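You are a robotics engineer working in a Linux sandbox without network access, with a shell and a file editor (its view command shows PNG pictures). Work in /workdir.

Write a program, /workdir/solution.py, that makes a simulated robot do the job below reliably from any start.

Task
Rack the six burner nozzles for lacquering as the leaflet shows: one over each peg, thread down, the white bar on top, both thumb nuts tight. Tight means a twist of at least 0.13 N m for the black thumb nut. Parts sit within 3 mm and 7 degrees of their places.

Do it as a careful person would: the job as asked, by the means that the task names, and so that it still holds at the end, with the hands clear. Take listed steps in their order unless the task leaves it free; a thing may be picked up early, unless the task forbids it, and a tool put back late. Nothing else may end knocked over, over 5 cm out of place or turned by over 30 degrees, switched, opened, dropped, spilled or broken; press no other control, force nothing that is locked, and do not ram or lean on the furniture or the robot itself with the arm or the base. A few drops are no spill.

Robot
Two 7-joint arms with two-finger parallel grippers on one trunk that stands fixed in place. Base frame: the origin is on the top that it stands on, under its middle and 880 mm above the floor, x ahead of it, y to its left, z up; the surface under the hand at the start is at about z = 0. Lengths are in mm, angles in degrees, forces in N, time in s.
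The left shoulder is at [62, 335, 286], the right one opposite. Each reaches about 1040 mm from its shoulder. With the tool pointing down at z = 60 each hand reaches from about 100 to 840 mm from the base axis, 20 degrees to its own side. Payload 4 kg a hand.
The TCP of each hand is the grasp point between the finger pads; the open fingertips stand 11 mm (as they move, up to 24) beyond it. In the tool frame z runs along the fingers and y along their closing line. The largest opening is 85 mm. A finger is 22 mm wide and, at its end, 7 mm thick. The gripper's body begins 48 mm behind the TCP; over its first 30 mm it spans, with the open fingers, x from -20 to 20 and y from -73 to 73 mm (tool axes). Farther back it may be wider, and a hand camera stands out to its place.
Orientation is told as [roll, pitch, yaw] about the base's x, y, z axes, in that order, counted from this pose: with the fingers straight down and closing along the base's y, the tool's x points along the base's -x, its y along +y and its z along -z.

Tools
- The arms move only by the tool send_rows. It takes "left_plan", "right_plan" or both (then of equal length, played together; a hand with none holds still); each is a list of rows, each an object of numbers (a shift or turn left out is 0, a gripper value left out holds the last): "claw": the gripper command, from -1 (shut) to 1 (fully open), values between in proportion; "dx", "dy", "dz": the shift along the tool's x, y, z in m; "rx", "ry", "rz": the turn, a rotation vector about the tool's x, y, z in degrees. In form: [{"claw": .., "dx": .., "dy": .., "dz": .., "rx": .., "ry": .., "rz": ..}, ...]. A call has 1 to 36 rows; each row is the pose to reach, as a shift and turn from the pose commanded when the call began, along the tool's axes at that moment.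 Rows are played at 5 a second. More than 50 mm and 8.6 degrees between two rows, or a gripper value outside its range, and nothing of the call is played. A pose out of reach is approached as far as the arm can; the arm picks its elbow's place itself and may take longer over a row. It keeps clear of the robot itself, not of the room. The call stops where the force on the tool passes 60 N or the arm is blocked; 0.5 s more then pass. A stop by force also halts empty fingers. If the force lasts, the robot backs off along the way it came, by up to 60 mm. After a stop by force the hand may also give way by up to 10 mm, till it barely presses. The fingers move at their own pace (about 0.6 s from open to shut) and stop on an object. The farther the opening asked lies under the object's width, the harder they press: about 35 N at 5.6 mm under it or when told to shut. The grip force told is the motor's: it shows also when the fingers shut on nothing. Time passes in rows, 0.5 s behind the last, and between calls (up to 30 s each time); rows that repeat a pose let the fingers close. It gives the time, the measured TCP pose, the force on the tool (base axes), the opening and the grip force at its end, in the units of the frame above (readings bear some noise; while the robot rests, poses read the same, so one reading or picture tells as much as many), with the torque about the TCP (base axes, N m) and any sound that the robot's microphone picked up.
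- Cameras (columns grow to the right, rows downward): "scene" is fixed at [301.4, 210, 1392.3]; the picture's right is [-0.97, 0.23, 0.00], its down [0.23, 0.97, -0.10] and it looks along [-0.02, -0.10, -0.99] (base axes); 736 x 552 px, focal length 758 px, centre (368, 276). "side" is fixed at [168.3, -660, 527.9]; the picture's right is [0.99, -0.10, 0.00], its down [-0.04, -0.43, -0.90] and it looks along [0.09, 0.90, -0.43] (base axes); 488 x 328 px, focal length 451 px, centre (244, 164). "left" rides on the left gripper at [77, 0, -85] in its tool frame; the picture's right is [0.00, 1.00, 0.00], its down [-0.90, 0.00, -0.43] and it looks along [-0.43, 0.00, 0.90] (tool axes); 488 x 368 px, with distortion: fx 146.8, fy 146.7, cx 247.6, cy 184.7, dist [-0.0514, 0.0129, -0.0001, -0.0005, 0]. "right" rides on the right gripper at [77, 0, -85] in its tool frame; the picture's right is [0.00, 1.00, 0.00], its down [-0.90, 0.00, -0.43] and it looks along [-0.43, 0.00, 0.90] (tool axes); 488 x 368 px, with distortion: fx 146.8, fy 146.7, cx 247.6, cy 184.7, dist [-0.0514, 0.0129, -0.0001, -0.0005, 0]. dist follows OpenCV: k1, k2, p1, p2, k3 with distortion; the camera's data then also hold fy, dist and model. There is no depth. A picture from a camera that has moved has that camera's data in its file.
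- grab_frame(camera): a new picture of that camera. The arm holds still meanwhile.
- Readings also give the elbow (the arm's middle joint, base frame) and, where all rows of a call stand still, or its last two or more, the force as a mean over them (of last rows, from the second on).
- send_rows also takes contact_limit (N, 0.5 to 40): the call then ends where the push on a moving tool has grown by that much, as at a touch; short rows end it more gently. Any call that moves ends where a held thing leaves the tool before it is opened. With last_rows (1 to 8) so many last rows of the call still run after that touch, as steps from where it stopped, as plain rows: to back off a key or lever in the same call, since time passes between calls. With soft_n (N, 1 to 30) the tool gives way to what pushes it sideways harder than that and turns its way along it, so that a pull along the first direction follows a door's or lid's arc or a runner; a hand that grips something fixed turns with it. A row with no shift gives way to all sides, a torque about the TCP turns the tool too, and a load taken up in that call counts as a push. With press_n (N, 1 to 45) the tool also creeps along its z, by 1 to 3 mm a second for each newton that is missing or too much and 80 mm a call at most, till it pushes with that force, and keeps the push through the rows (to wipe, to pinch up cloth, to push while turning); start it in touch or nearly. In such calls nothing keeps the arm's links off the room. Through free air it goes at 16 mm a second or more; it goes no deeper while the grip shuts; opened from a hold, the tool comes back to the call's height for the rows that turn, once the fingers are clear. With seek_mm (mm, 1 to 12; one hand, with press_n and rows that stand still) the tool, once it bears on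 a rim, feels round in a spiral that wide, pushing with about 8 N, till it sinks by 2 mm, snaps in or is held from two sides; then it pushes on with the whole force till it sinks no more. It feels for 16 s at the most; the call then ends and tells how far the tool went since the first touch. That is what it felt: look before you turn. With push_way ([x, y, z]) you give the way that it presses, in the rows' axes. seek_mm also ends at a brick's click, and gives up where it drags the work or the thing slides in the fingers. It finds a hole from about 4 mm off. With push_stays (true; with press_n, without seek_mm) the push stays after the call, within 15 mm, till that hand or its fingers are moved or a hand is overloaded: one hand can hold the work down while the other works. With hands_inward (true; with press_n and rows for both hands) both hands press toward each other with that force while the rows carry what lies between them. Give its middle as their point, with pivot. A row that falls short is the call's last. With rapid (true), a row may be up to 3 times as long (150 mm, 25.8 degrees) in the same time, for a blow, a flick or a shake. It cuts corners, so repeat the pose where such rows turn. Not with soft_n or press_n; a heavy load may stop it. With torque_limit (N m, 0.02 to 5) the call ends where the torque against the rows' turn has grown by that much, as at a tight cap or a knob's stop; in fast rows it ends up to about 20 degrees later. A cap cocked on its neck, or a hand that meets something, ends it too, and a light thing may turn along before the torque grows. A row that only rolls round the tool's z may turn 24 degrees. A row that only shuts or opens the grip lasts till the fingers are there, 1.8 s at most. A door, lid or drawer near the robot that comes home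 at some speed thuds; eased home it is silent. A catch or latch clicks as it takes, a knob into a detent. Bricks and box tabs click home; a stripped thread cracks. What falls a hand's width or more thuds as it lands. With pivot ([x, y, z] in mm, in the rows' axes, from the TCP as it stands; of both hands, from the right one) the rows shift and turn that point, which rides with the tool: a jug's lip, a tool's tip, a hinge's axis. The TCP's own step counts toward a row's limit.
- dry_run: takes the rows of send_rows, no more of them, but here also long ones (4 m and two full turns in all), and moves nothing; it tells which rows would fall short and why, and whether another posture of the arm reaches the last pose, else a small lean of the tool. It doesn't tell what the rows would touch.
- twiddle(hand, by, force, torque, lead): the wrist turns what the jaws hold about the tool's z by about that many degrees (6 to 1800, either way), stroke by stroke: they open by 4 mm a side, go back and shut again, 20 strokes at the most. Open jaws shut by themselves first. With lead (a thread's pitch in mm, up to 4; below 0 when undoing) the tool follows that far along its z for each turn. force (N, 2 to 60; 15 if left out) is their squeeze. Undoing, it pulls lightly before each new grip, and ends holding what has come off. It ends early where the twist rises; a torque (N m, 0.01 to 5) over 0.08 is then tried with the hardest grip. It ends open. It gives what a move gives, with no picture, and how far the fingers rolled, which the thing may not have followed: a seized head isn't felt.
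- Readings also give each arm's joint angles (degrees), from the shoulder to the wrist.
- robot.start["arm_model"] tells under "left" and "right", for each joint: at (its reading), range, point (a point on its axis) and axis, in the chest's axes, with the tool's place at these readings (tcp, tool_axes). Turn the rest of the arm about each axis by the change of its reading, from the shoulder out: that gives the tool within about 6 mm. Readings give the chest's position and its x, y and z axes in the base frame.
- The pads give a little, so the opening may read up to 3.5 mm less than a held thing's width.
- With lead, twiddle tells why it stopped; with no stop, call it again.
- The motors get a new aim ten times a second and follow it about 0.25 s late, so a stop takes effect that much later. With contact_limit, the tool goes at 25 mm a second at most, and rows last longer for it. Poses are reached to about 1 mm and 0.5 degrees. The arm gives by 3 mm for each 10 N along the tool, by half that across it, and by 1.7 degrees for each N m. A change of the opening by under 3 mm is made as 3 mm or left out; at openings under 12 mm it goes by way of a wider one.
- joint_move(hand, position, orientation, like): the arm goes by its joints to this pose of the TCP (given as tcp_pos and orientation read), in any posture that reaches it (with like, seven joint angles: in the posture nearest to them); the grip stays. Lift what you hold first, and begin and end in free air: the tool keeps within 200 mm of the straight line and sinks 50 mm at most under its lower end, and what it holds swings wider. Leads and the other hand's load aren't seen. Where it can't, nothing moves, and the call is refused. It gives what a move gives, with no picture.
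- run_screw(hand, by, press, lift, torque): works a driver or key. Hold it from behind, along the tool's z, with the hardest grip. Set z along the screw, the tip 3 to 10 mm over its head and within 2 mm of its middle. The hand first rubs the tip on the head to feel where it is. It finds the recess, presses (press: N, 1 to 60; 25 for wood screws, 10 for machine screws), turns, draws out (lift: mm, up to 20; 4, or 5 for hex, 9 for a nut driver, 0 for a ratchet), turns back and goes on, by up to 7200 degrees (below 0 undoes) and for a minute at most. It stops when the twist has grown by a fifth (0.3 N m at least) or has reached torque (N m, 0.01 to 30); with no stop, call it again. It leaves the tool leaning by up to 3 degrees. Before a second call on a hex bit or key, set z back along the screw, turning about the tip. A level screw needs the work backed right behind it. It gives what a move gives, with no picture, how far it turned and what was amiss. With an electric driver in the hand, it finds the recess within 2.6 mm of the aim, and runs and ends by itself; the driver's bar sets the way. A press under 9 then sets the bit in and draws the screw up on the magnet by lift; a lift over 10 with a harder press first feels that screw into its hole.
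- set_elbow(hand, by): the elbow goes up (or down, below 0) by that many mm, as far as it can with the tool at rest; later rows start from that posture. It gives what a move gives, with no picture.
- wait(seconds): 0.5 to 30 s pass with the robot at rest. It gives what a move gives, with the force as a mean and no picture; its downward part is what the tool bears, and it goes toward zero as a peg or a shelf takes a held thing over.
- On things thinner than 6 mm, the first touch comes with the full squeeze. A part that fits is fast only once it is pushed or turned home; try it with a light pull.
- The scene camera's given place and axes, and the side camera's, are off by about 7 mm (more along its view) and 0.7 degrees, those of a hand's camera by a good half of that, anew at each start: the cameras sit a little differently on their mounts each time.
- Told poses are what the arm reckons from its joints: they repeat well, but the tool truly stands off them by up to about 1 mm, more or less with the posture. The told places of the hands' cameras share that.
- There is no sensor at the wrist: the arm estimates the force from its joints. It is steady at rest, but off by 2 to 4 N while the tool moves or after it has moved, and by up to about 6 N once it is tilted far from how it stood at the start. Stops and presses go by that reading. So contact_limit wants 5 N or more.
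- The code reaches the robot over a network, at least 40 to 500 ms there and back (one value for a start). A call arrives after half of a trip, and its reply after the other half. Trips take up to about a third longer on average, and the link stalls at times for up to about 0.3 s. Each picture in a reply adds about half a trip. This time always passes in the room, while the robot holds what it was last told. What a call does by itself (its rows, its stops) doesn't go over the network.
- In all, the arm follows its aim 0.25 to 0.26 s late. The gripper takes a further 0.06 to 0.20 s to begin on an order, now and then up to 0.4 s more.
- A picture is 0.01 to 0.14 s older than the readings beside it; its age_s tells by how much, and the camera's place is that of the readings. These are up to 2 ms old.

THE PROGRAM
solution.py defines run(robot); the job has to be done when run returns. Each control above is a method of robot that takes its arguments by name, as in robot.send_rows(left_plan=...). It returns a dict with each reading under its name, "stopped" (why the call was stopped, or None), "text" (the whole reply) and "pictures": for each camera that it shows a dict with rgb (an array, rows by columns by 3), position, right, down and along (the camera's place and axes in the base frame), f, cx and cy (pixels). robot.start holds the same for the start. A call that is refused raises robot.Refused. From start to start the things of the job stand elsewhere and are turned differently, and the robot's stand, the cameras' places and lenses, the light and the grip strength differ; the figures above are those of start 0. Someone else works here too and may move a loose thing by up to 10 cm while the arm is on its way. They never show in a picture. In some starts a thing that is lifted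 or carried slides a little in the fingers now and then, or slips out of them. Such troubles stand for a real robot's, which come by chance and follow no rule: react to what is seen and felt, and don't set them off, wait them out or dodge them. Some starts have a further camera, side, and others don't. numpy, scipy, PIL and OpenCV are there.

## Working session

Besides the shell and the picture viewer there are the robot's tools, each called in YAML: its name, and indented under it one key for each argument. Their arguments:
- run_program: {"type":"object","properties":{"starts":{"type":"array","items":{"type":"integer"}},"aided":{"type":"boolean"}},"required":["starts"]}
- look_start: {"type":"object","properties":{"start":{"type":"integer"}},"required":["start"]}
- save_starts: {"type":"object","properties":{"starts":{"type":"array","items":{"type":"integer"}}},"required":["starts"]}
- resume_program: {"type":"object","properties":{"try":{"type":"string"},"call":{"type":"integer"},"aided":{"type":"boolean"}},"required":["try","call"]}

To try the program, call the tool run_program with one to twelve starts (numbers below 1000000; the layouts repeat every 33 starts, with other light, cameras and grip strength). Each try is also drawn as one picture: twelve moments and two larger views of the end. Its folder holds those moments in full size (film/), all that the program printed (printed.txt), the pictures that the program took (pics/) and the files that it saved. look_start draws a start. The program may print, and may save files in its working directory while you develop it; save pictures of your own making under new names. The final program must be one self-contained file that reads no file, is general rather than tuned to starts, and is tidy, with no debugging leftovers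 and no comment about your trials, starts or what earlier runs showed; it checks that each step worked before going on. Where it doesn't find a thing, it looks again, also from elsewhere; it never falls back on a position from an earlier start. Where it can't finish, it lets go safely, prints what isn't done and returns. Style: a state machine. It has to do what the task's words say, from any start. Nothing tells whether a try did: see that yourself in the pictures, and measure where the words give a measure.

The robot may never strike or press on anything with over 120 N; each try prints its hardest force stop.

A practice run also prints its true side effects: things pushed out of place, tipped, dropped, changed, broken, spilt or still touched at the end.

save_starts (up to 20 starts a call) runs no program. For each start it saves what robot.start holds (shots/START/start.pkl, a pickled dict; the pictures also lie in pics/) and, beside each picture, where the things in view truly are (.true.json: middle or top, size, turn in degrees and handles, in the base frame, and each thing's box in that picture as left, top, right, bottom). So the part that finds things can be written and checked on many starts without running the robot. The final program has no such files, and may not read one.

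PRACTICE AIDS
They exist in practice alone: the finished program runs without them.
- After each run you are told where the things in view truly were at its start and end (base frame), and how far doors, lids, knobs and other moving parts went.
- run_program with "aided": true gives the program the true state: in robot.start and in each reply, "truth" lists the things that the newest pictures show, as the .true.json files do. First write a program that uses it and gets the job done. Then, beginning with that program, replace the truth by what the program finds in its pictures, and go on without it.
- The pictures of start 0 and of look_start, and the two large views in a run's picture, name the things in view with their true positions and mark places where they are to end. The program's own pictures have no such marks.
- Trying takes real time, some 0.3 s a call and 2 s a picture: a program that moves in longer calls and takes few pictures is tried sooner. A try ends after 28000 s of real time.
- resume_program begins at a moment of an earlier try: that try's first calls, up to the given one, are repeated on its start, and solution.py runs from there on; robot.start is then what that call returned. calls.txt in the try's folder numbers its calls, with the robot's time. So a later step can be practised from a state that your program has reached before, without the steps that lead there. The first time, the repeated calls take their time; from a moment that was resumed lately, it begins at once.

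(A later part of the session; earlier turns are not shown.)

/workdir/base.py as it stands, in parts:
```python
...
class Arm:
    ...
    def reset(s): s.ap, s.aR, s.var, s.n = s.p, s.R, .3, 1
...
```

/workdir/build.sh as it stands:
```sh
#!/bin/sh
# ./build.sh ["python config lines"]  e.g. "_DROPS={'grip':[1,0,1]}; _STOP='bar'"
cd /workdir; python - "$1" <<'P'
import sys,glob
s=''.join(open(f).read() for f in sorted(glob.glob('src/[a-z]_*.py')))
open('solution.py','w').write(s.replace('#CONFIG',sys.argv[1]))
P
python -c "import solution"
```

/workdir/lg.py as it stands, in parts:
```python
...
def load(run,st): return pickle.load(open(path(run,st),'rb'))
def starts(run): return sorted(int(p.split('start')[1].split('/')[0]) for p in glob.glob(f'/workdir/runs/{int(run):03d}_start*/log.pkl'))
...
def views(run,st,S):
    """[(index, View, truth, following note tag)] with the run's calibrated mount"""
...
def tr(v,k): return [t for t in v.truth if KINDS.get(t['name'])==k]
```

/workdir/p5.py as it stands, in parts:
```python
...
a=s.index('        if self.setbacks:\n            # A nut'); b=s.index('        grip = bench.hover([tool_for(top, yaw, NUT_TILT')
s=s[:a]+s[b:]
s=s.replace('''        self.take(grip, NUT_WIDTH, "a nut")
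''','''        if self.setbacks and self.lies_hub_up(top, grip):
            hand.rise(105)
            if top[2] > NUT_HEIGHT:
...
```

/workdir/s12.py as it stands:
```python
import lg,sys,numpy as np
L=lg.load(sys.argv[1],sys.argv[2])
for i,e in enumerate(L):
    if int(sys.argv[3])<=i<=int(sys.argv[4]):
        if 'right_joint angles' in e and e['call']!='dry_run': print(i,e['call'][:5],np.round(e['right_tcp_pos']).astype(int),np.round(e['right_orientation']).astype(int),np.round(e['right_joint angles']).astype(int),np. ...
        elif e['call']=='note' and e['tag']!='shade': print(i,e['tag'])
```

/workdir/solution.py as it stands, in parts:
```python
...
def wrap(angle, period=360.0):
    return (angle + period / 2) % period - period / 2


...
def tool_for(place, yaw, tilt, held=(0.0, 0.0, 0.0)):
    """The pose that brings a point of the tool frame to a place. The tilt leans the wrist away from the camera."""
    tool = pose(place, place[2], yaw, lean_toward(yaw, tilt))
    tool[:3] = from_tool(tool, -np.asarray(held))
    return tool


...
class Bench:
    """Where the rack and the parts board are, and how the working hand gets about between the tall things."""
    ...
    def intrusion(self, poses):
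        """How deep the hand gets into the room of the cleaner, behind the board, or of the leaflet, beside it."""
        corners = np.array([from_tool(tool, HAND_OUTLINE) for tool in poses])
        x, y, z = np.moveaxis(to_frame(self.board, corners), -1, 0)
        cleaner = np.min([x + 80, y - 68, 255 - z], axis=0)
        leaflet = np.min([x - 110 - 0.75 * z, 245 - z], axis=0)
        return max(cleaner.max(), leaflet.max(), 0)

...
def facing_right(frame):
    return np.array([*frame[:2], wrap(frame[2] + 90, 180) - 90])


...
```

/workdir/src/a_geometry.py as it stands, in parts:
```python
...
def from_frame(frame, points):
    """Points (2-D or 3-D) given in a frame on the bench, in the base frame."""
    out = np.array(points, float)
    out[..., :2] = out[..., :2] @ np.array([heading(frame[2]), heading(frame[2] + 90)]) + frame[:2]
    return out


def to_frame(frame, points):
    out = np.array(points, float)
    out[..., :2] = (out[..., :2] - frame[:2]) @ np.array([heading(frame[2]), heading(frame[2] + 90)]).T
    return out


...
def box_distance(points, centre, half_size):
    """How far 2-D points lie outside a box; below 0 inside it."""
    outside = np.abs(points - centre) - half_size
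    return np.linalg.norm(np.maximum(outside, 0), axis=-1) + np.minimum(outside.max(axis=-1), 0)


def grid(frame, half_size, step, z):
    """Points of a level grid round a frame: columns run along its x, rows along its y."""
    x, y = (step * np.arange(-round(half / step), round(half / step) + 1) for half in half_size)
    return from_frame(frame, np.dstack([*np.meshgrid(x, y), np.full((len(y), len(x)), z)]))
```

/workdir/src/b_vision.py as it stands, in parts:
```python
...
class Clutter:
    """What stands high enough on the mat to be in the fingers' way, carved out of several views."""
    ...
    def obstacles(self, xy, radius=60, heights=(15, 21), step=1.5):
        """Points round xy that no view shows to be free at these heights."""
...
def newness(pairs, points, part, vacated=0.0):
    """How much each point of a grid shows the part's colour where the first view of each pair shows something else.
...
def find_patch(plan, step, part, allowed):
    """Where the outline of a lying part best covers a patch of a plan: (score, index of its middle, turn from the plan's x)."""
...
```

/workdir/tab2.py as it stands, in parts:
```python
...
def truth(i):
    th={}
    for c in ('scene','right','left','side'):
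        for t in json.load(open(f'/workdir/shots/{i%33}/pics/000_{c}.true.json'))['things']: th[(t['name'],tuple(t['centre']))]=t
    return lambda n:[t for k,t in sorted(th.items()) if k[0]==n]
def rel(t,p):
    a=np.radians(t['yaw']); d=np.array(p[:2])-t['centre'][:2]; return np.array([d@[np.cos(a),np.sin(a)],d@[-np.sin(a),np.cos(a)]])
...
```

```bash
cd /workdir && cat tab2.py | head -30; cat vw.py; ./build.sh; cat > e5.py <<'E'
import lg,solution as S,vw,numpy as np,cv2
V=[v for v in lg.views(29,20,S) if v.i in(254,265,273,282,593,601)]
for v in V: print(v.i,v.tag,[(np.round(np.array(t['centre'])-v.tool[:3]),t['tilt']) for t in lg.tr(v,'nut')])
ims=[cv2.resize(v.rgb[60:300,124:364],None,fx=2,fy=2,interpolation=cv2.INTER_CUBIC) for v in V]
cv2.imwrite('v/a.png',np.vstack([np.hstack(ims[:3]),np.hstack(ims[3:])])[...,::-1])
E
python e5.py; python s12.py 29 20 262 282
```

```text
import json,pickle,numpy as np
from cam import place
np.set_printoptions(suppress=True,linewidth=200,precision=0)
def truth(i):
    th={}
    for c in ('scene','right','left','side'):
        for t in json.load(open(f'/workdir/shots/{i%33}/pics/000_{c}.true.json'))['things']: th[(t['name'],tuple(t['centre']))]=t
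    return lambda n:[t for k,t in sorted(th.items()) if k[0]==n]
def rel(t,p):
    a=np.radians(t['yaw']); d=np.array(p[:2])-t['centre'][:2]; return np.array([d@[np.cos(a),np.sin(a)],d@[-np.sin(a),np.cos(a)]])
if __name__=='__main__':
  NZ=[];NR=[]
  for i in range(33):
    g=truth(i); c=g('cleaner lid')[0]; b=g('white keeper bar')[0]; r=g('steel lacquering rack')[0]
    dist=lambda p:np.linalg.norm(np.maximum(abs(rel(c,p))-[132.5,82.5],0))
    st=place([*r['centre'][:2],r['yaw']],[[-78,0,0],[78,0,0]])
    corner=place([*c['centre'][:2],c['yaw']],[132.5,-82.5,0])
    NZ+=[rel(b,t['centre']) for t in g('burner nozzle')]; NR+=[rel(r,t['centre']) for t in g('burner nozzle')]
    print(i,'nut-cl',np.array([dist(t['centre']) for t in g('black thumb nut')]),'stud-cl %.0f'%dist(st[0]),'corner',rel(b,corner),c['yaw']+90-b['yaw'],'rack',rel(b,r['centre']),r['yaw']+90-b['yaw'],'stud-Lbase %.0f'%np.linalg.norm(st[0,:2]-[60,330]),'reach',np.array([np.linalg.norm(np.array(p[:2])-[60,-330]) for p in [st[0],b['centre']]+[t['centre'] for t in g('black thumb nut')]]),*[(rel(b,t['centre']),t['size']) for t in g('nozzle rack leaflet')])
  print(np.min(NZ,0),np.max(NZ,0))
import cv2, numpy as np, pickle
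def sheet(ims, cols, name, scale=1, labels=None, interp=cv2.INTER_CUBIC):
    ims=[cv2.resize(np.ascontiguousarray(i),None,fx=scale,fy=scale,interpolation=interp) for i in ims]
    h=max(i.shape[0] for i in ims); w=max(i.shape[1] for i in ims)
    rows=(len(ims)+cols-1)//cols
    out=np.zeros((rows*h,cols*w,3),np.uint8)
    for k,i in enumerate(ims):
        if i.ndim==2: i=np.dstack([i]*3)
        i=np.ascontiguousarray(np.clip(i,0,255).astype(np.uint8))
        if labels is not None: cv2.putText(i,str(labels[k]),(2,12),cv2.FONT_HERSHEY_SIMPLEX,0.42,(255,255,0),1,cv2.LINE_AA)
        out[k//cols*h:k//cols*h+i.shape[0],k%cols*w:k%cols*w+i.shape[1]]=i
    cv2.imwrite(f'/workdir/v/{name}.png',out[...,::-1])
254 nut hover [(array([-346.,  -42.,  -56.]), 55), (array([  0.,  12., -39.]), 0)]
265 nut grip [(array([-346.,  -42.,  -27.]), 55), (array([  0.,  12., -10.]), 0)]
273 nut over [(array([-250.,   10.,  -66.]), 55), (array([  0.,  12., -10.]), 0)]
282 rack [(array([-250.,   23., -116.]), 55), (array([  91.,   32., -118.]), 180)]
593 nut grip [(array([-139.,   88.,  -18.]), 55), (array([ -6.,   6., -20.]), 0)]
601 nut over [(array([-255., -102.,  -70.]), 55), (array([  0.,   8., -20.]), 0)]
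262 send_ [341 112  57] [  0  36 -90] [ 16  49 -39 118  -8  -4  60] [ 364 -249  565] 
263 send_ [342 111  37] [  0  36 -90] [ 16  52 -38 118  -7  -7  61] [ 378 -243  548] 
264 send_ [342 111  37] [  0  36 -90] [ 16  52 -38 118  -7  -7  61] [ 378 -243  548] 
266 nut grip
267 send_ [342 112  75] [  0  36 -90] [ 16  46 -39 118  -8  -2  59] [ 352 -255  580] 
269 send_ [246  59 112] [  0  36 -92] [ 14  36 -47 136 -17 -12  57] [ 296 -278  630] 
270 send_ [246  60  94] [  0  36 -92] [ 16  39 -46 137 -16 -17  57] [ 315 -265  614] 
271 send_ [246  59  76] [  0  36 -92] [ 17  43 -44 138 -15 -21  58] [ 333 -253  597] 
272 nut touch
274 nut over
275 send_ [245  36  96] [  0  36 -92] [ 11  39 -47 140 -13 -17  57] [ 316 -286  617] 
276 send_ [246  37  83] [  0  36 -92] [ 13  42 -46 140 -12 -20  57] [ 330 -277  604] 
277 fit
278 send_ [246  36  81] [  0  36 -92] [ 13  42 -46 141 -12 -21  57] [ 332 -276  602] 
279 send_ [245  36 110] [  0  36 -92] [ 10  36 -49 140 -13 -14  55] [ 299 -296  630] 
281 send_ [246  46 126] [  0   0 -92] [ 65  28   2 107  -1  45  26] [ 149 -153  657] 
```

View /workdir/v/a.png

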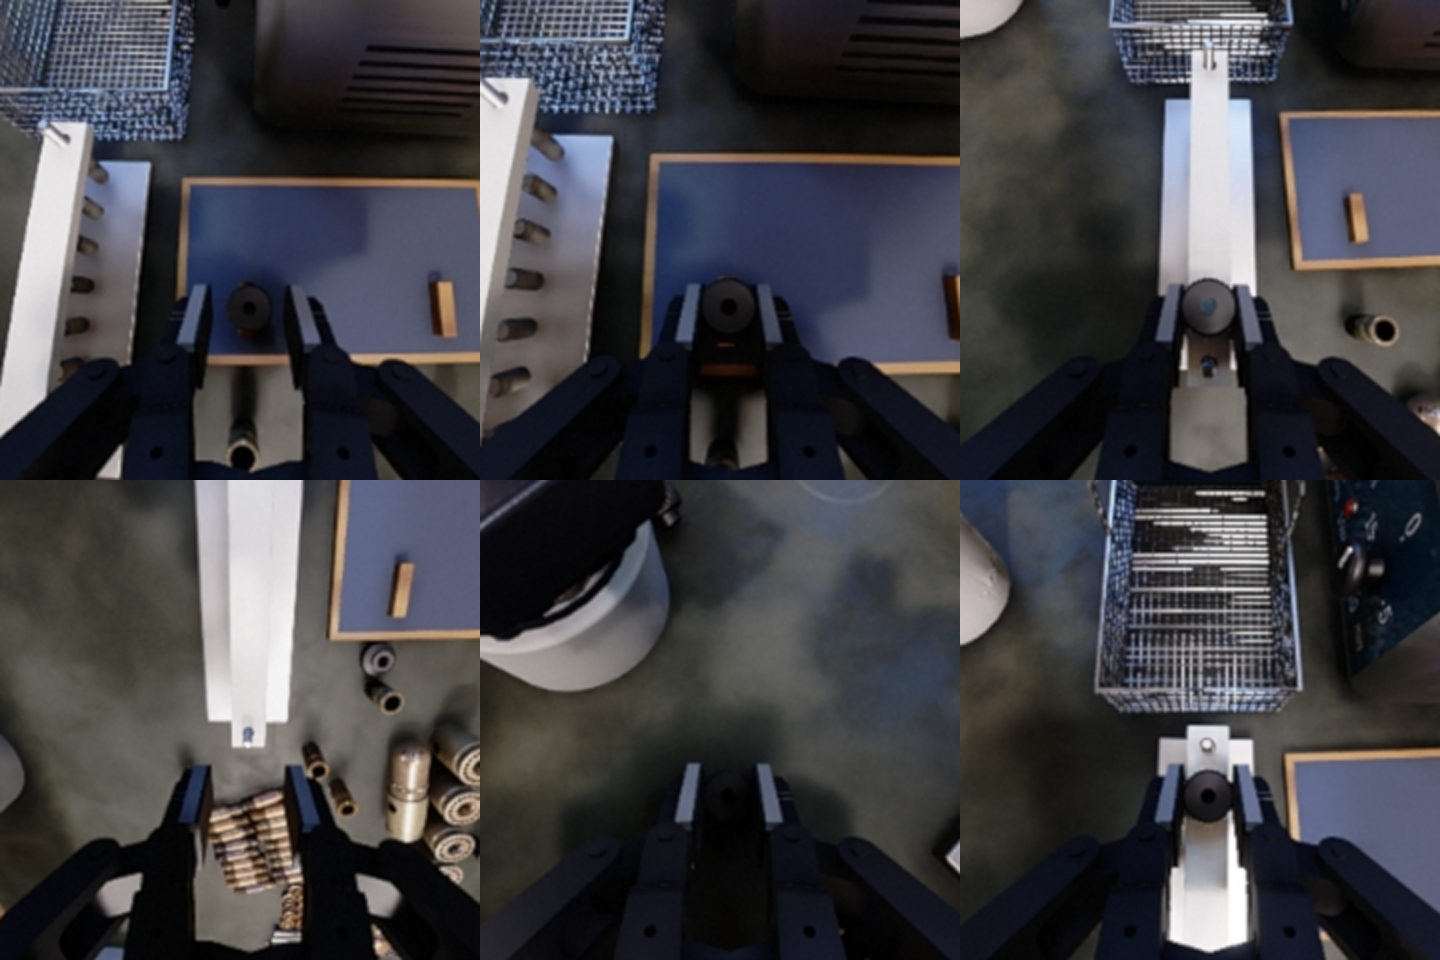

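```bash
cd /workdir && python lg.py 29 19 setback,clearing | cut -c1-150; python - <<'E'
import lg,numpy as np
L=lg.load(29,19)
I=[i for i,e in enumerate(L) if 'blocked' in (e.get('stopped') or '')]
print(I); print(L[I[0]]['stopped'])
import os; os.system(f'python s12.py 29 19 {I[0]-16} {I[0]+6}')
E
ls runs/029_start19 runs/029_start19/film shots/19/pics
```

```text
== 19
61 71s setback the held thing left the tool (injected)
187 216s setback the held thing left the tool (injected)
232 257s setback the held thing left the tool (injected)
444 364s clearing [121.4 -25.4 -30] 11.5 4.1 [-280 -160]
672 683s setback the fingers couldn't take a fallen nut
779 740s clearing [131.5 -126.5 -30] 19.4 6.8 [-260 -260]
811 782s setback the clearing is out of reach
913 853s clearing [133 -126.8 -30] 18.8 7.3 [-260 -260]
949 905s setback the clearing is out of reach
1051 974s clearing [133 -126.7 -30] 18.7 7.3 [-260 -260]
1104 1056s setback the clearing is out of reach
1200 1124s clearing [131.4 -126.1 -30] 18.1 6.4 [-260 -260]
1230 1171s setback the clearing is out of reach
1332 1240s clearing [132.8 -126.4 -30] 18.5 7.2 [-260 -260]
1459 1396s setback stopped in row 10 (right hand): the arm was blocked (upper arm on something outs
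1470 1409s setback stopped in row 2 (right hand): the arm was blocked (upper arm on something outsi
1603 1495s clearing [138.3 -66.6 0] 32.5 22.5 [-260 -200]
1655 1495s setback the fingers couldn't take a fallen nut
1813 1604s clearing [137.1 -65.4 0] 32.9 12.2 [-260 -200]
1865 1604s setback the fingers couldn't take a fallen nut
2024 1731s clearing [136.7 -66.8 0] 33.1 10.6 [-260 -200]
2076 1731s setback the fingers couldn't take a fallen nut
1442 send_ [ 138 -128   56] [ -1  36 -35] [ -17  108 -111  142   72   84   20] [ 438 -463  158] 
1443 send_ [ 138 -128   38] [ -1  36 -35] [ -20  108 -103  142   76   79   23] [ 434 -480  165] 
1444 send_ [ 138 -128   38] [ -1  36 -35] [ -20  107 -103  142   76   79   23] [ 435 -479  166] 
1445 probe
1446 send_ [ 138 -128   38] [ -1  36 -35] [ -20  107 -103  142   76   79   23] [ 435 -479  166] 
1447 send_ [ 137 -128   48] [ -1  36 -35] [ -19  106 -105  142   74   78   22] [ 440 -477  179] 
1448 send_ [ 137 -128  105] [ -1  36 -35] [ -18   97 -114  141   63   76   20] [ 455 -471  243] 
1450 send_ [ 142 -130   80] [  0  41 -30] [ -20  108 -111  137   64   83   31] [ 433 -482  163] 
1451 send_ [ 142 -130   80] [  0  41 -30] [ -20  108 -111  137   64   83   31] [ 433 -482  163] 
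1452 send_ [ 142 -130   38] [  0  41 -30] [-24 108 -99 137  70  77  38] [ 421 -507  160] 
1453 send_ [ 142 -130   25] [  0  41 -30] [-26 107 -94 137  72  74  40] [ 419 -516  168] stopped in row 12 (right hand): the force on the t
1454 send_ [ 141 -131   25] [  0  41 -30] [-26 107 -94 137  72  74  40] [ 419 -516  169] 
1455 low grip
1456 send_ [ 141 -131   26] [  0  41 -30] [-26 107 -94 137  72  74  40] [ 419 -516  169] 
1457 low width
1458 send_ [ 141 -130   65] [-31  26 -84] [-25  92 -93 138  64  62  -4] [ 437 -516  279] stopped in row 10 (right hand): the arm was blocke
1459 setback
1460 send_ [ 141 -130   30] [-31  26 -84] [-25  95 -86 138  70  61  -3] [ 435 -518  253] stopped in row 10 (right hand): the force on the t
1461 send_ [ 140 -129   31] [-31  26 -84] [-25  95 -87 138  70  61  -3] [ 435 -518  253] 
1462 wait [ 140 -129   31] [-31  26 -84] [-25  95 -87 138  70  61  -3] [ 435 -518  253] 
1463 settle
1464 send_ [ 140 -129   31] [-31  26 -84] [-25  95 -87 138  70  61  -3] [ 435 -518  253] 
[1458, 1467, 1469]
stopped in row 10 (right hand): the arm was blocked (upper arm on something outside); the commanded pose is now the measured one
runs/029_start19:
calls.txt
film
film.png
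log.pkl
pics
printed.txt
solution.py

runs/029_start19/film:
00_0s.png
01_52s.png
02_101s.png
03_165s.png
04_255s.png
05_395s.png
06_638s.png
07_786s.png
08_967s.png
09_1190s.png
10_1466s.png
11_1789s.png

shots/19/pics:
000_left.json
000_left.png
000_left.true.json
000_right.json
000_right.png
000_right.true.json
000_scene.json
000_scene.png
000_scene.true.json
000_side.json
000_side.png
000_side.true.json
```

View /workdir/shots/19/pics/000_scene.png

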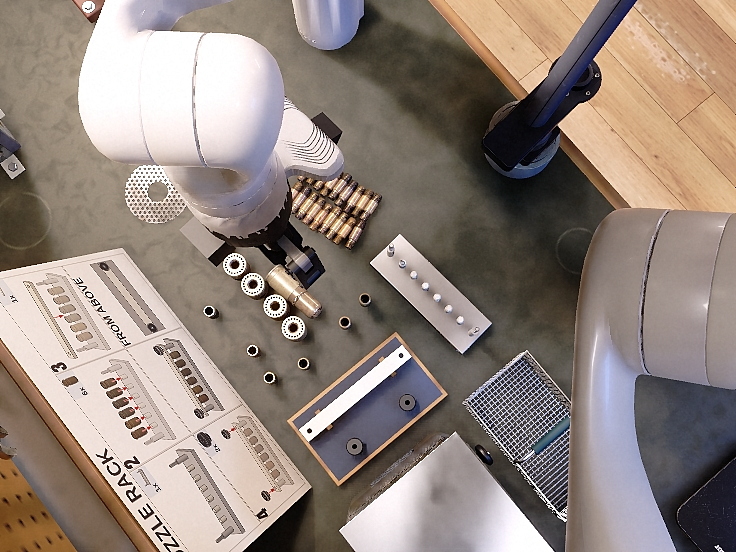

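```bash
cd /workdir && cat > s13.py <<'E'
import lg,sys,numpy as np
for run in sys.argv[1].split(','):
  for st in lg.starts(run):
    L=lg.load(run,st); R=[e for e in L if 'right_joint angles' in e and e['call']!='dry_run']
    J=np.array([e['right_joint angles'] for e in R]); E=np.array([e['right_elbow'] for e in R]); O=np.array([e['right_orientation'] for e in R])
    up=np.abs(O[:,:2]).max(1)<3
    flips=''.join('F' if j<0 else '.' for j in J[up][:,5]); import re
    print(run,st,'elbow z min %d'%E[:,2].min(),'j5 up',J[up][:,4].min().round(),J[up][:,4].max().round(),'j3 up',J[up][:,2].min().round(),J[up][:,2].max().round(),'j6 up min',J[up][:,5].min().round(),re.sub(r'\.+','.',re.sub('F+','F',flips)), 'tumbles',sum(np.abs(O[i,:2]).max()>25 and abs((O[i,2]-O[i-1,2]+180)%360-180)>150 for i in range(1,len(O))))
E
python s13.py 22,27,28,29
```

```text
22 0 elbow z min 542 j5 up -45.0 84.0 j3 up -80.0 48.0 j6 up min 6.0 . tumbles 0
22 3 elbow z min 436 j5 up -5.0 84.0 j3 up -97.0 7.0 j6 up min 21.0 . tumbles 0
22 7 elbow z min 471 j5 up -55.0 84.0 j3 up -91.0 54.0 j6 up min 6.0 . tumbles 1
22 11 elbow z min 368 j5 up -133.0 18.0 j3 up -103.0 55.0 j6 up min -95.0 .F tumbles 1
27 0 elbow z min 512 j5 up -26.0 42.0 j3 up -48.0 34.0 j6 up min 27.0 . tumbles 0
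27 1 elbow z min 498 j5 up -29.0 42.0 j3 up -48.0 37.0 j6 up min 27.0 . tumbles 0
27 2 elbow z min 526 j5 up -27.0 38.0 j3 up -43.0 37.0 j6 up min 27.0 . tumbles 0
27 3 elbow z min 506 j5 up -5.0 44.0 j3 up -65.0 7.0 j6 up min 28.0 . tumbles 0
27 4 elbow z min 404 j5 up -121.0 60.0 j3 up -90.0 24.0 j6 up min -73.0 .F. tumbles 0
27 5 elbow z min 492 j5 up -29.0 37.0 j3 up -42.0 38.0 j6 up min 33.0 . tumbles 0
27 6 elbow z min 520 j5 up -1.0 47.0 j3 up -77.0 2.0 j6 up min 29.0 . tumbles 0
27 9 elbow z min 425 j5 up -30.0 33.0 j3 up -38.0 34.0 j6 up min 39.0 . tumbles 0
27 17 elbow z min 384 j5 up -24.0 32.0 j3 up -35.0 28.0 j6 up min 44.0 . tumbles 0
27 18 elbow z min 345 j5 up -73.0 14.0 j3 up -21.0 74.0 j6 up min 41.0 . tumbles 0
28 4 elbow z min 479 j5 up 4.0 58.0 j3 up -90.0 -5.0 j6 up min 30.0 . tumbles 0
28 17 elbow z min 384 j5 up -24.0 42.0 j3 up -47.0 28.0 j6 up min 44.0 . tumbles 0
28 18 elbow z min 425 j5 up -30.0 32.0 j3 up -36.0 34.0 j6 up min 41.0 . tumbles 0
28 20 elbow z min 516 j5 up -29.0 34.0 j3 up -51.0 40.0 j6 up min 30.0 . tumbles 0
28 23 elbow z min 519 j5 up -26.0 20.0 j3 up -26.0 35.0 j6 up min 32.0 . tumbles 0
28 25 elbow z min 381 j5 up -22.0 59.0 j3 up -89.0 19.0 j6 up min 15.0 . tumbles 5
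28 27 elbow z min 517 j5 up -25.0 34.0 j3 up -38.0 33.0 j6 up min 32.0 . tumbles 0
28 30 elbow z min 372 j5 up -45.0 42.0 j3 up -57.0 49.0 j6 up min 10.0 . tumbles 2
29 7 elbow z min 307 j5 up -133.0 16.0 j3 up -113.0 34.0 j6 up min -112.0 .F tumbles 1
29 8 elbow z min 401 j5 up -44.0 50.0 j3 up -56.0 42.0 j6 up min 11.0 . tumbles 3
29 10 elbow z min 213 j5 up -4.0 83.0 j3 up -102.0 6.0 j6 up min 6.0 . tumbles 3
29 11 elbow z min 326 j5 up -132.0 18.0 j3 up -102.0 31.0 j6 up min -99.0 .F tumbles 1
29 13 elbow z min 443 j5 up -20.0 40.0 j3 up -63.0 24.0 j6 up min 18.0 . tumbles 2
29 15 elbow z min 482 j5 up -48.0 13.0 j3 up -21.0 56.0 j6 up min 33.0 . tumbles 0
29 19 elbow z min 147 j5 up -15.0 83.0 j3 up -111.0 20.0 j6 up min 15.0 . tumbles 1
29 20 elbow z min 480 j5 up -30.0 37.0 j3 up -51.0 30.0 j6 up min 16.0 . tumbles 2
29 21 elbow z min 418 j5 up -30.0 62.0 j3 up -70.0 38.0 j6 up min 9.0 . tumbles 2
29 29 elbow z min 349 j5 up -24.0 59.0 j3 up -78.0 25.0 j6 up min 17.0 . tumbles 3
29 31 elbow z min 372 j5 up -121.0 26.0 j3 up -80.0 33.0 j6 up min -83.0 .F tumbles 1
29 32 elbow z min 453 j5 up -50.0 21.0 j3 up -33.0 46.0 j6 up min 12.0 . tumbles 2
```

```bash
cd /workdir
cat > e6.py <<'E'
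import lg,solution as S,numpy as np,sys
from multiprocessing import Pool
def go(a):
    run,st=a; out=[]
    L=lg.load(run,st); V=lg.views(run,st,S)
    i0=next(i for i,e in enumerate(L) if e.get('tag')=='board'); f0=max(i for i,e in enumerate(L[:i0]) if e.get('tag')=='find board')
    first=[v for v in V if f0<v.i<i0]
    rack=None;n=0
    for i,e in enumerate(L):
        if e.get('tag')=='rack': rack=e['values'][0]
        if e.get('tag')=='board': board=e['values'][0]
        if e.get('tag')=='pairs': new=[v for v in V if v.i<i][-e['values'][0]:]; j=[x for x in L[:i] if 'right_joint angles' in x][-1]['right_joint angles'][5]
        if e.get('tag')=='stray' and e['values'][0]=='nozzle':
            n+=1
            if n>4: break
            pairs=[(min(first,key=lambda o:np.linalg.norm(o.tool[:3]-v.tool[:3])),v) for v in new]
            points=S.grid([*S.from_frame(board,[-110,-150]),0],(300,300),1.5,8)
            ob,orr=(S.to_frame(f,points[...,:2]) for f in (board,rack))
            allowed=1.0*(ob[...,1]<80)*(S.box_distance(orr,0,(88,12))>0)
            plan=S.newness(pairs,points,S.NOZZLE)
            T=[t['centre'] for v in new for t in lg.tr(v,'nz') if t['tilt']>30]
            old=S.Clutter(first); line=''
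            for k in range(4):
                sc,ix,yaw=S.find_patch(plan,1.5,S.NOZZLE,allowed); p=points[ix][:2]
                d=min([np.linalg.norm(p-t[:2]) for t in T]+[99]); allowed[np.linalg.norm(points[...,:2]-p,axis=2)<25]=0
                o=old.obstacles(p,25,(3,7)); occ=(S.box_distance(S.to_frame([*p,yaw],o),0,(17,8))<0).sum()*2.25/544
                line+=' %s%.2f/%.2f'%('T' if d<12 else 'f',sc,occ)
            out.append('%s_%s %s%s'%(run,st,'FLIP' if j<0 else '    ',line))
    return out
with Pool(4) as P:
    for o in P.map(go,[(29,s) for s in (7,8,10,11,29,31,32)]+[(22,s) for s in (0,3,7,11)]): print('\n'.join(o))
H=[e['values'][2] for r in (27,29,21) for s in lg.starts(r) for e in lg.load(r,s) if e.get('tag')=='hover']
print(np.percentile(H,[0,1,2,5,25,50,100]))
E
nproc; time python e6.py
```

```text
2
29_7      T0.64/0.00 T0.63/0.00 f0.30/0.98 f0.29/0.85
29_7      T0.64/0.00 T0.63/0.00 f0.29/0.86 f0.28/0.99
29_7 FLIP f0.54/0.39 T0.52/0.00 f0.49/1.00 f0.43/0.43
29_7 FLIP T0.53/0.00 f0.52/0.94 f0.43/1.00 f0.42/0.96
29_8      T0.68/0.00 T0.65/0.00 T0.52/0.25 f0.26/1.00
29_8      T0.65/0.00 T0.62/0.00 T0.52/0.20 f0.28/0.79
29_8      T0.64/0.00 T0.62/0.00 T0.53/0.22 f0.27/0.80
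29_8      T0.69/0.00 T0.64/0.00 T0.53/0.24 f0.29/0.77
29_10      T0.71/0.00 T0.70/0.00 T0.67/0.00 f0.36/1.01
29_10      T0.70/0.00 T0.69/0.00 T0.66/0.00 f0.33/1.01
29_10      T0.70/0.00 T0.67/0.00 f0.31/1.01 f0.28/0.73
29_10      T0.70/0.00 T0.66/0.00 f0.33/1.01 f0.28/0.89
29_11      T0.67/0.00 T0.65/0.01 T0.51/0.50 f0.27/0.39
29_11 FLIP T0.67/0.00 T0.49/0.48 f0.49/1.00 f0.49/0.74
29_11 FLIP T0.68/0.01 f0.52/0.68 T0.49/0.48 f0.45/0.83
29_11 FLIP T0.66/0.00 f0.54/1.00 T0.50/0.49 f0.45/0.92
29_29      T0.60/0.00 T0.57/0.00 T0.53/0.02 f0.32/1.00
29_29      T0.67/0.19 T0.60/0.00 T0.59/0.02 f0.33/0.62
29_29      T0.68/0.00 T0.62/0.00 T0.59/0.02 f0.32/0.63
29_29      T0.67/0.00 T0.62/0.00 T0.60/0.23 f0.31/1.01
29_31      T0.59/0.05 f0.28/0.90 f0.26/0.15 f0.26/0.98
29_32      T0.59/0.05 T0.55/0.09 f0.30/0.84 f0.27/0.98
29_32      T0.54/0.09 f0.30/0.82 f0.26/0.78 f0.24/0.99
22_0      T0.67/0.01 T0.61/0.07 T0.52/0.00 f0.31/0.65
22_0      T0.68/0.01 T0.61/0.07 T0.54/0.00 f0.31/0.63
22_0      T0.68/0.01 T0.61/0.00 T0.53/0.00 f0.31/0.66
22_0      T0.68/0.01 T0.64/0.00 T0.54/0.00 f0.31/0.63
22_3      T0.69/0.00 T0.65/0.00 T0.60/0.00 f0.34/0.92
22_3      T0.68/0.00 T0.65/0.00 T0.60/0.00 f0.35/0.89
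22_3      T0.68/0.00 T0.67/0.00 T0.62/0.00 f0.31/0.89
22_3      T0.68/0.00 T0.68/0.00 T0.64/0.00 f0.34/0.88
22_7      T0.69/0.00 T0.59/0.00 f0.41/0.99 f0.29/0.99
22_7      T0.72/0.00 T0.60/0.00 f0.40/0.99 f0.31/0.00
22_7      T0.70/0.00 T0.63/0.00 f0.43/0.99 f0.39/1.03
22_7      T0.69/0.00 T0.61/0.00 f0.42/0.99 f0.37/0.86
22_11      T0.77/0.01 f0.42/0.81 f0.29/0.34 f0.26/0.52
22_11      T0.74/0.00 f0.41/0.76 f0.29/0.34 f0.27/0.57
22_11 FLIP f0.54/0.68 f0.53/0.81 f0.46/0.41 f0.45/0.85
22_11 FLIP f0.68/0.00 f0.64/0.00 f0.54/0.94 f0.50/1.00
[0.04 1.57 1.64 1.67 1.9  2.14 2.61]
real	0m51.461s
user	1m22.491s
sys	0m10.480s
```

```bash
cd /workdir && cp -r src src_v5 && cat > e7.py <<'E'
import solution as S,numpy as np,itertools
from tab2 import truth,rel
b=S.Bench.__new__(S.Bench)
for i in range(33):
    g=truth(i); bar=g('white keeper bar')[0]; r=g('steel lacquering rack')[0]; c=g('cleaner lid')[0]
    f=np.array([*bar['centre'][:2],S.wrap(bar['yaw'],180)]); board=np.r_[S.from_frame(f,[0,25]),f[2]]; rack=S.facing_right([*r['centre'][:2],r['yaw']])
    top=S.from_frame(rack,[-78,0,68.5]); corner=S.from_frame([*c['centre'][:2],c['yaw']],[132.5,-82.5])
    out=[]
    for dx in (0,-3,-6):
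        b.board=np.r_[S.from_frame(board,[dx,0]),board[2]]
        ok=[(s,y) for s,y in itertools.product((120,75),(-20,0,20,-180,-60,-160,-100)) if b.intrusion([S.tool_for(top,t,0,S.NUT_TURNING_GRIP) for t in np.linspace(y,y-s,16)])==0]
        out.append(ok[0] if ok else None)
    print(i,'stud',S.to_frame(board,top[:2]).round(),'corner',S.to_frame(board,corner).round(),'true gap %.0f'%np.linalg.norm(np.maximum(abs(rel(c,top))-[132.5,82.5],0)),'byaw %d'%board[2],out)
E
python e7.py
```

```text
0 stud [-152.   33.] corner [-39.  86.] true gap 125 byaw 12 [(120, 20), (120, 20), (120, 20)]
1 stud [-159.   70.] corner [-51.  95.] true gap 111 byaw 17 [(120, 20), (120, 20), (120, 20)]
2 stud [-150.   21.] corner [-64.  85.] true gap 107 byaw -8 [(120, 0), (120, 0), (120, 0)]
3 stud [-146.   34.] corner [-51.  85.] true gap 108 byaw 4 [(120, 20), (120, 20), (120, 20)]
4 stud [-172.   23.] corner [-56.  93.] true gap 136 byaw -10 [(120, -20), (120, -20), (120, -20)]
5 stud [-152.   24.] corner [-58.  77.] true gap 107 byaw 2 [(120, 0), (120, 20), (120, 20)]
6 stud [-157.   27.] corner [-61.  78.] true gap 109 byaw -1 [(120, 0), (120, 0), (120, 0)]
7 stud [-169.    5.] corner [-60.  78.] true gap 132 byaw 7 [(120, -20), (120, -20), (120, -20)]
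8 stud [-146.   44.] corner [-60.  77.] true gap 93 byaw 7 [(120, 20), (120, 20), (75, 20)]
9 stud [-146.   17.] corner [-58.  77.] true gap 107 byaw 7 [(120, 20), (120, 20), (120, 20)]
10 stud [-152.   23.] corner [-60.  77.] true gap 107 byaw -5 [(120, 0), (120, 0), (120, 0)]
11 stud [-167.   41.] corner [-58.  77.] true gap 115 byaw 6 [(120, 0), (120, 0), (120, 0)]
12 stud [-156.   40.] corner [-61.  78.] true gap 103 byaw -4 [(120, 0), (120, 0), (120, 0)]
13 stud [-151.   61.] corner [-58.  94.] true gap 98 byaw -8 [(120, 0), (120, 0), (75, 20)]
14 stud [-161.    4.] corner [-61.  78.] true gap 125 byaw -3 [(120, -20), (120, -20), (120, -20)]
15 stud [-142.   27.] corner [-61.  78.] true gap 95 byaw 3 [(120, 20), (120, 20), (120, 20)]
16 stud [-144.   33.] corner [-61.  78.] true gap 94 byaw -8 [(120, 0), (120, 20), (120, 20)]
17 stud [-168.   33.] corner [-73.  78.] true gap 106 byaw 9 [(120, 0), (120, 0), (120, 0)]
18 stud [-172.   12.] corner [-59.  77.] true gap 131 byaw 6 [(120, -20), (120, -20), (120, -20)]
19 stud [-173.   10.] corner [-61.  78.] true gap 131 byaw -6 [(120, -20), (120, -20), (120, -20)]
20 stud [-145.   55.] corner [-52.  85.] true gap 98 byaw 0 [(75, 20), None, None]
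21 stud [-152.   24.] corner [-58.  77.] true gap 108 byaw 8 [(120, 20), (120, 20), (120, 20)]
22 stud [-152.   36.] corner [-59.  90.] true gap 108 byaw 3 [(120, 0), (120, 20), (120, 20)]
23 stud [-153.   24.] corner [-58.  77.] true gap 109 byaw 6 [(120, 20), (120, 20), (120, 20)]
24 stud [-146.   33.] corner [-50.  79.] true gap 107 byaw 5 [(120, 20), (120, 20), (120, 20)]
25 stud [-151.   22.] corner [-60.  77.] true gap 107 byaw -7 [(120, 0), (120, 0), (120, 0)]
26 stud [-152.    9.] corner [-40.  76.] true gap 131 byaw 10 [(120, 20), (120, 20), (120, 20)]
27 stud [-154.   25.] corner [-60.  78.] true gap 107 byaw 0 [(120, 0), (120, 0), (120, 0)]
28 stud [-144.   41.] corner [-59.  84.] true gap 96 byaw 0 [(120, 20), (120, 20), None]
29 stud [-143.   22.] corner [-56.  74.] true gap 101 byaw -9 [(120, 0), (120, 0), (120, 0)]
30 stud [-153.   18.] corner [-59.  77.] true gap 111 byaw 4 [(120, 0), (120, 20), (120, 20)]
31 stud [-152.   23.] corner [-59.  77.] true gap 107 byaw 3 [(120, 0), (120, 20), (120, 20)]
32 stud [-144.   25.] corner [-51.  81.] true gap 108 byaw 9 [(120, 20), (120, 20), (120, -180)]
```

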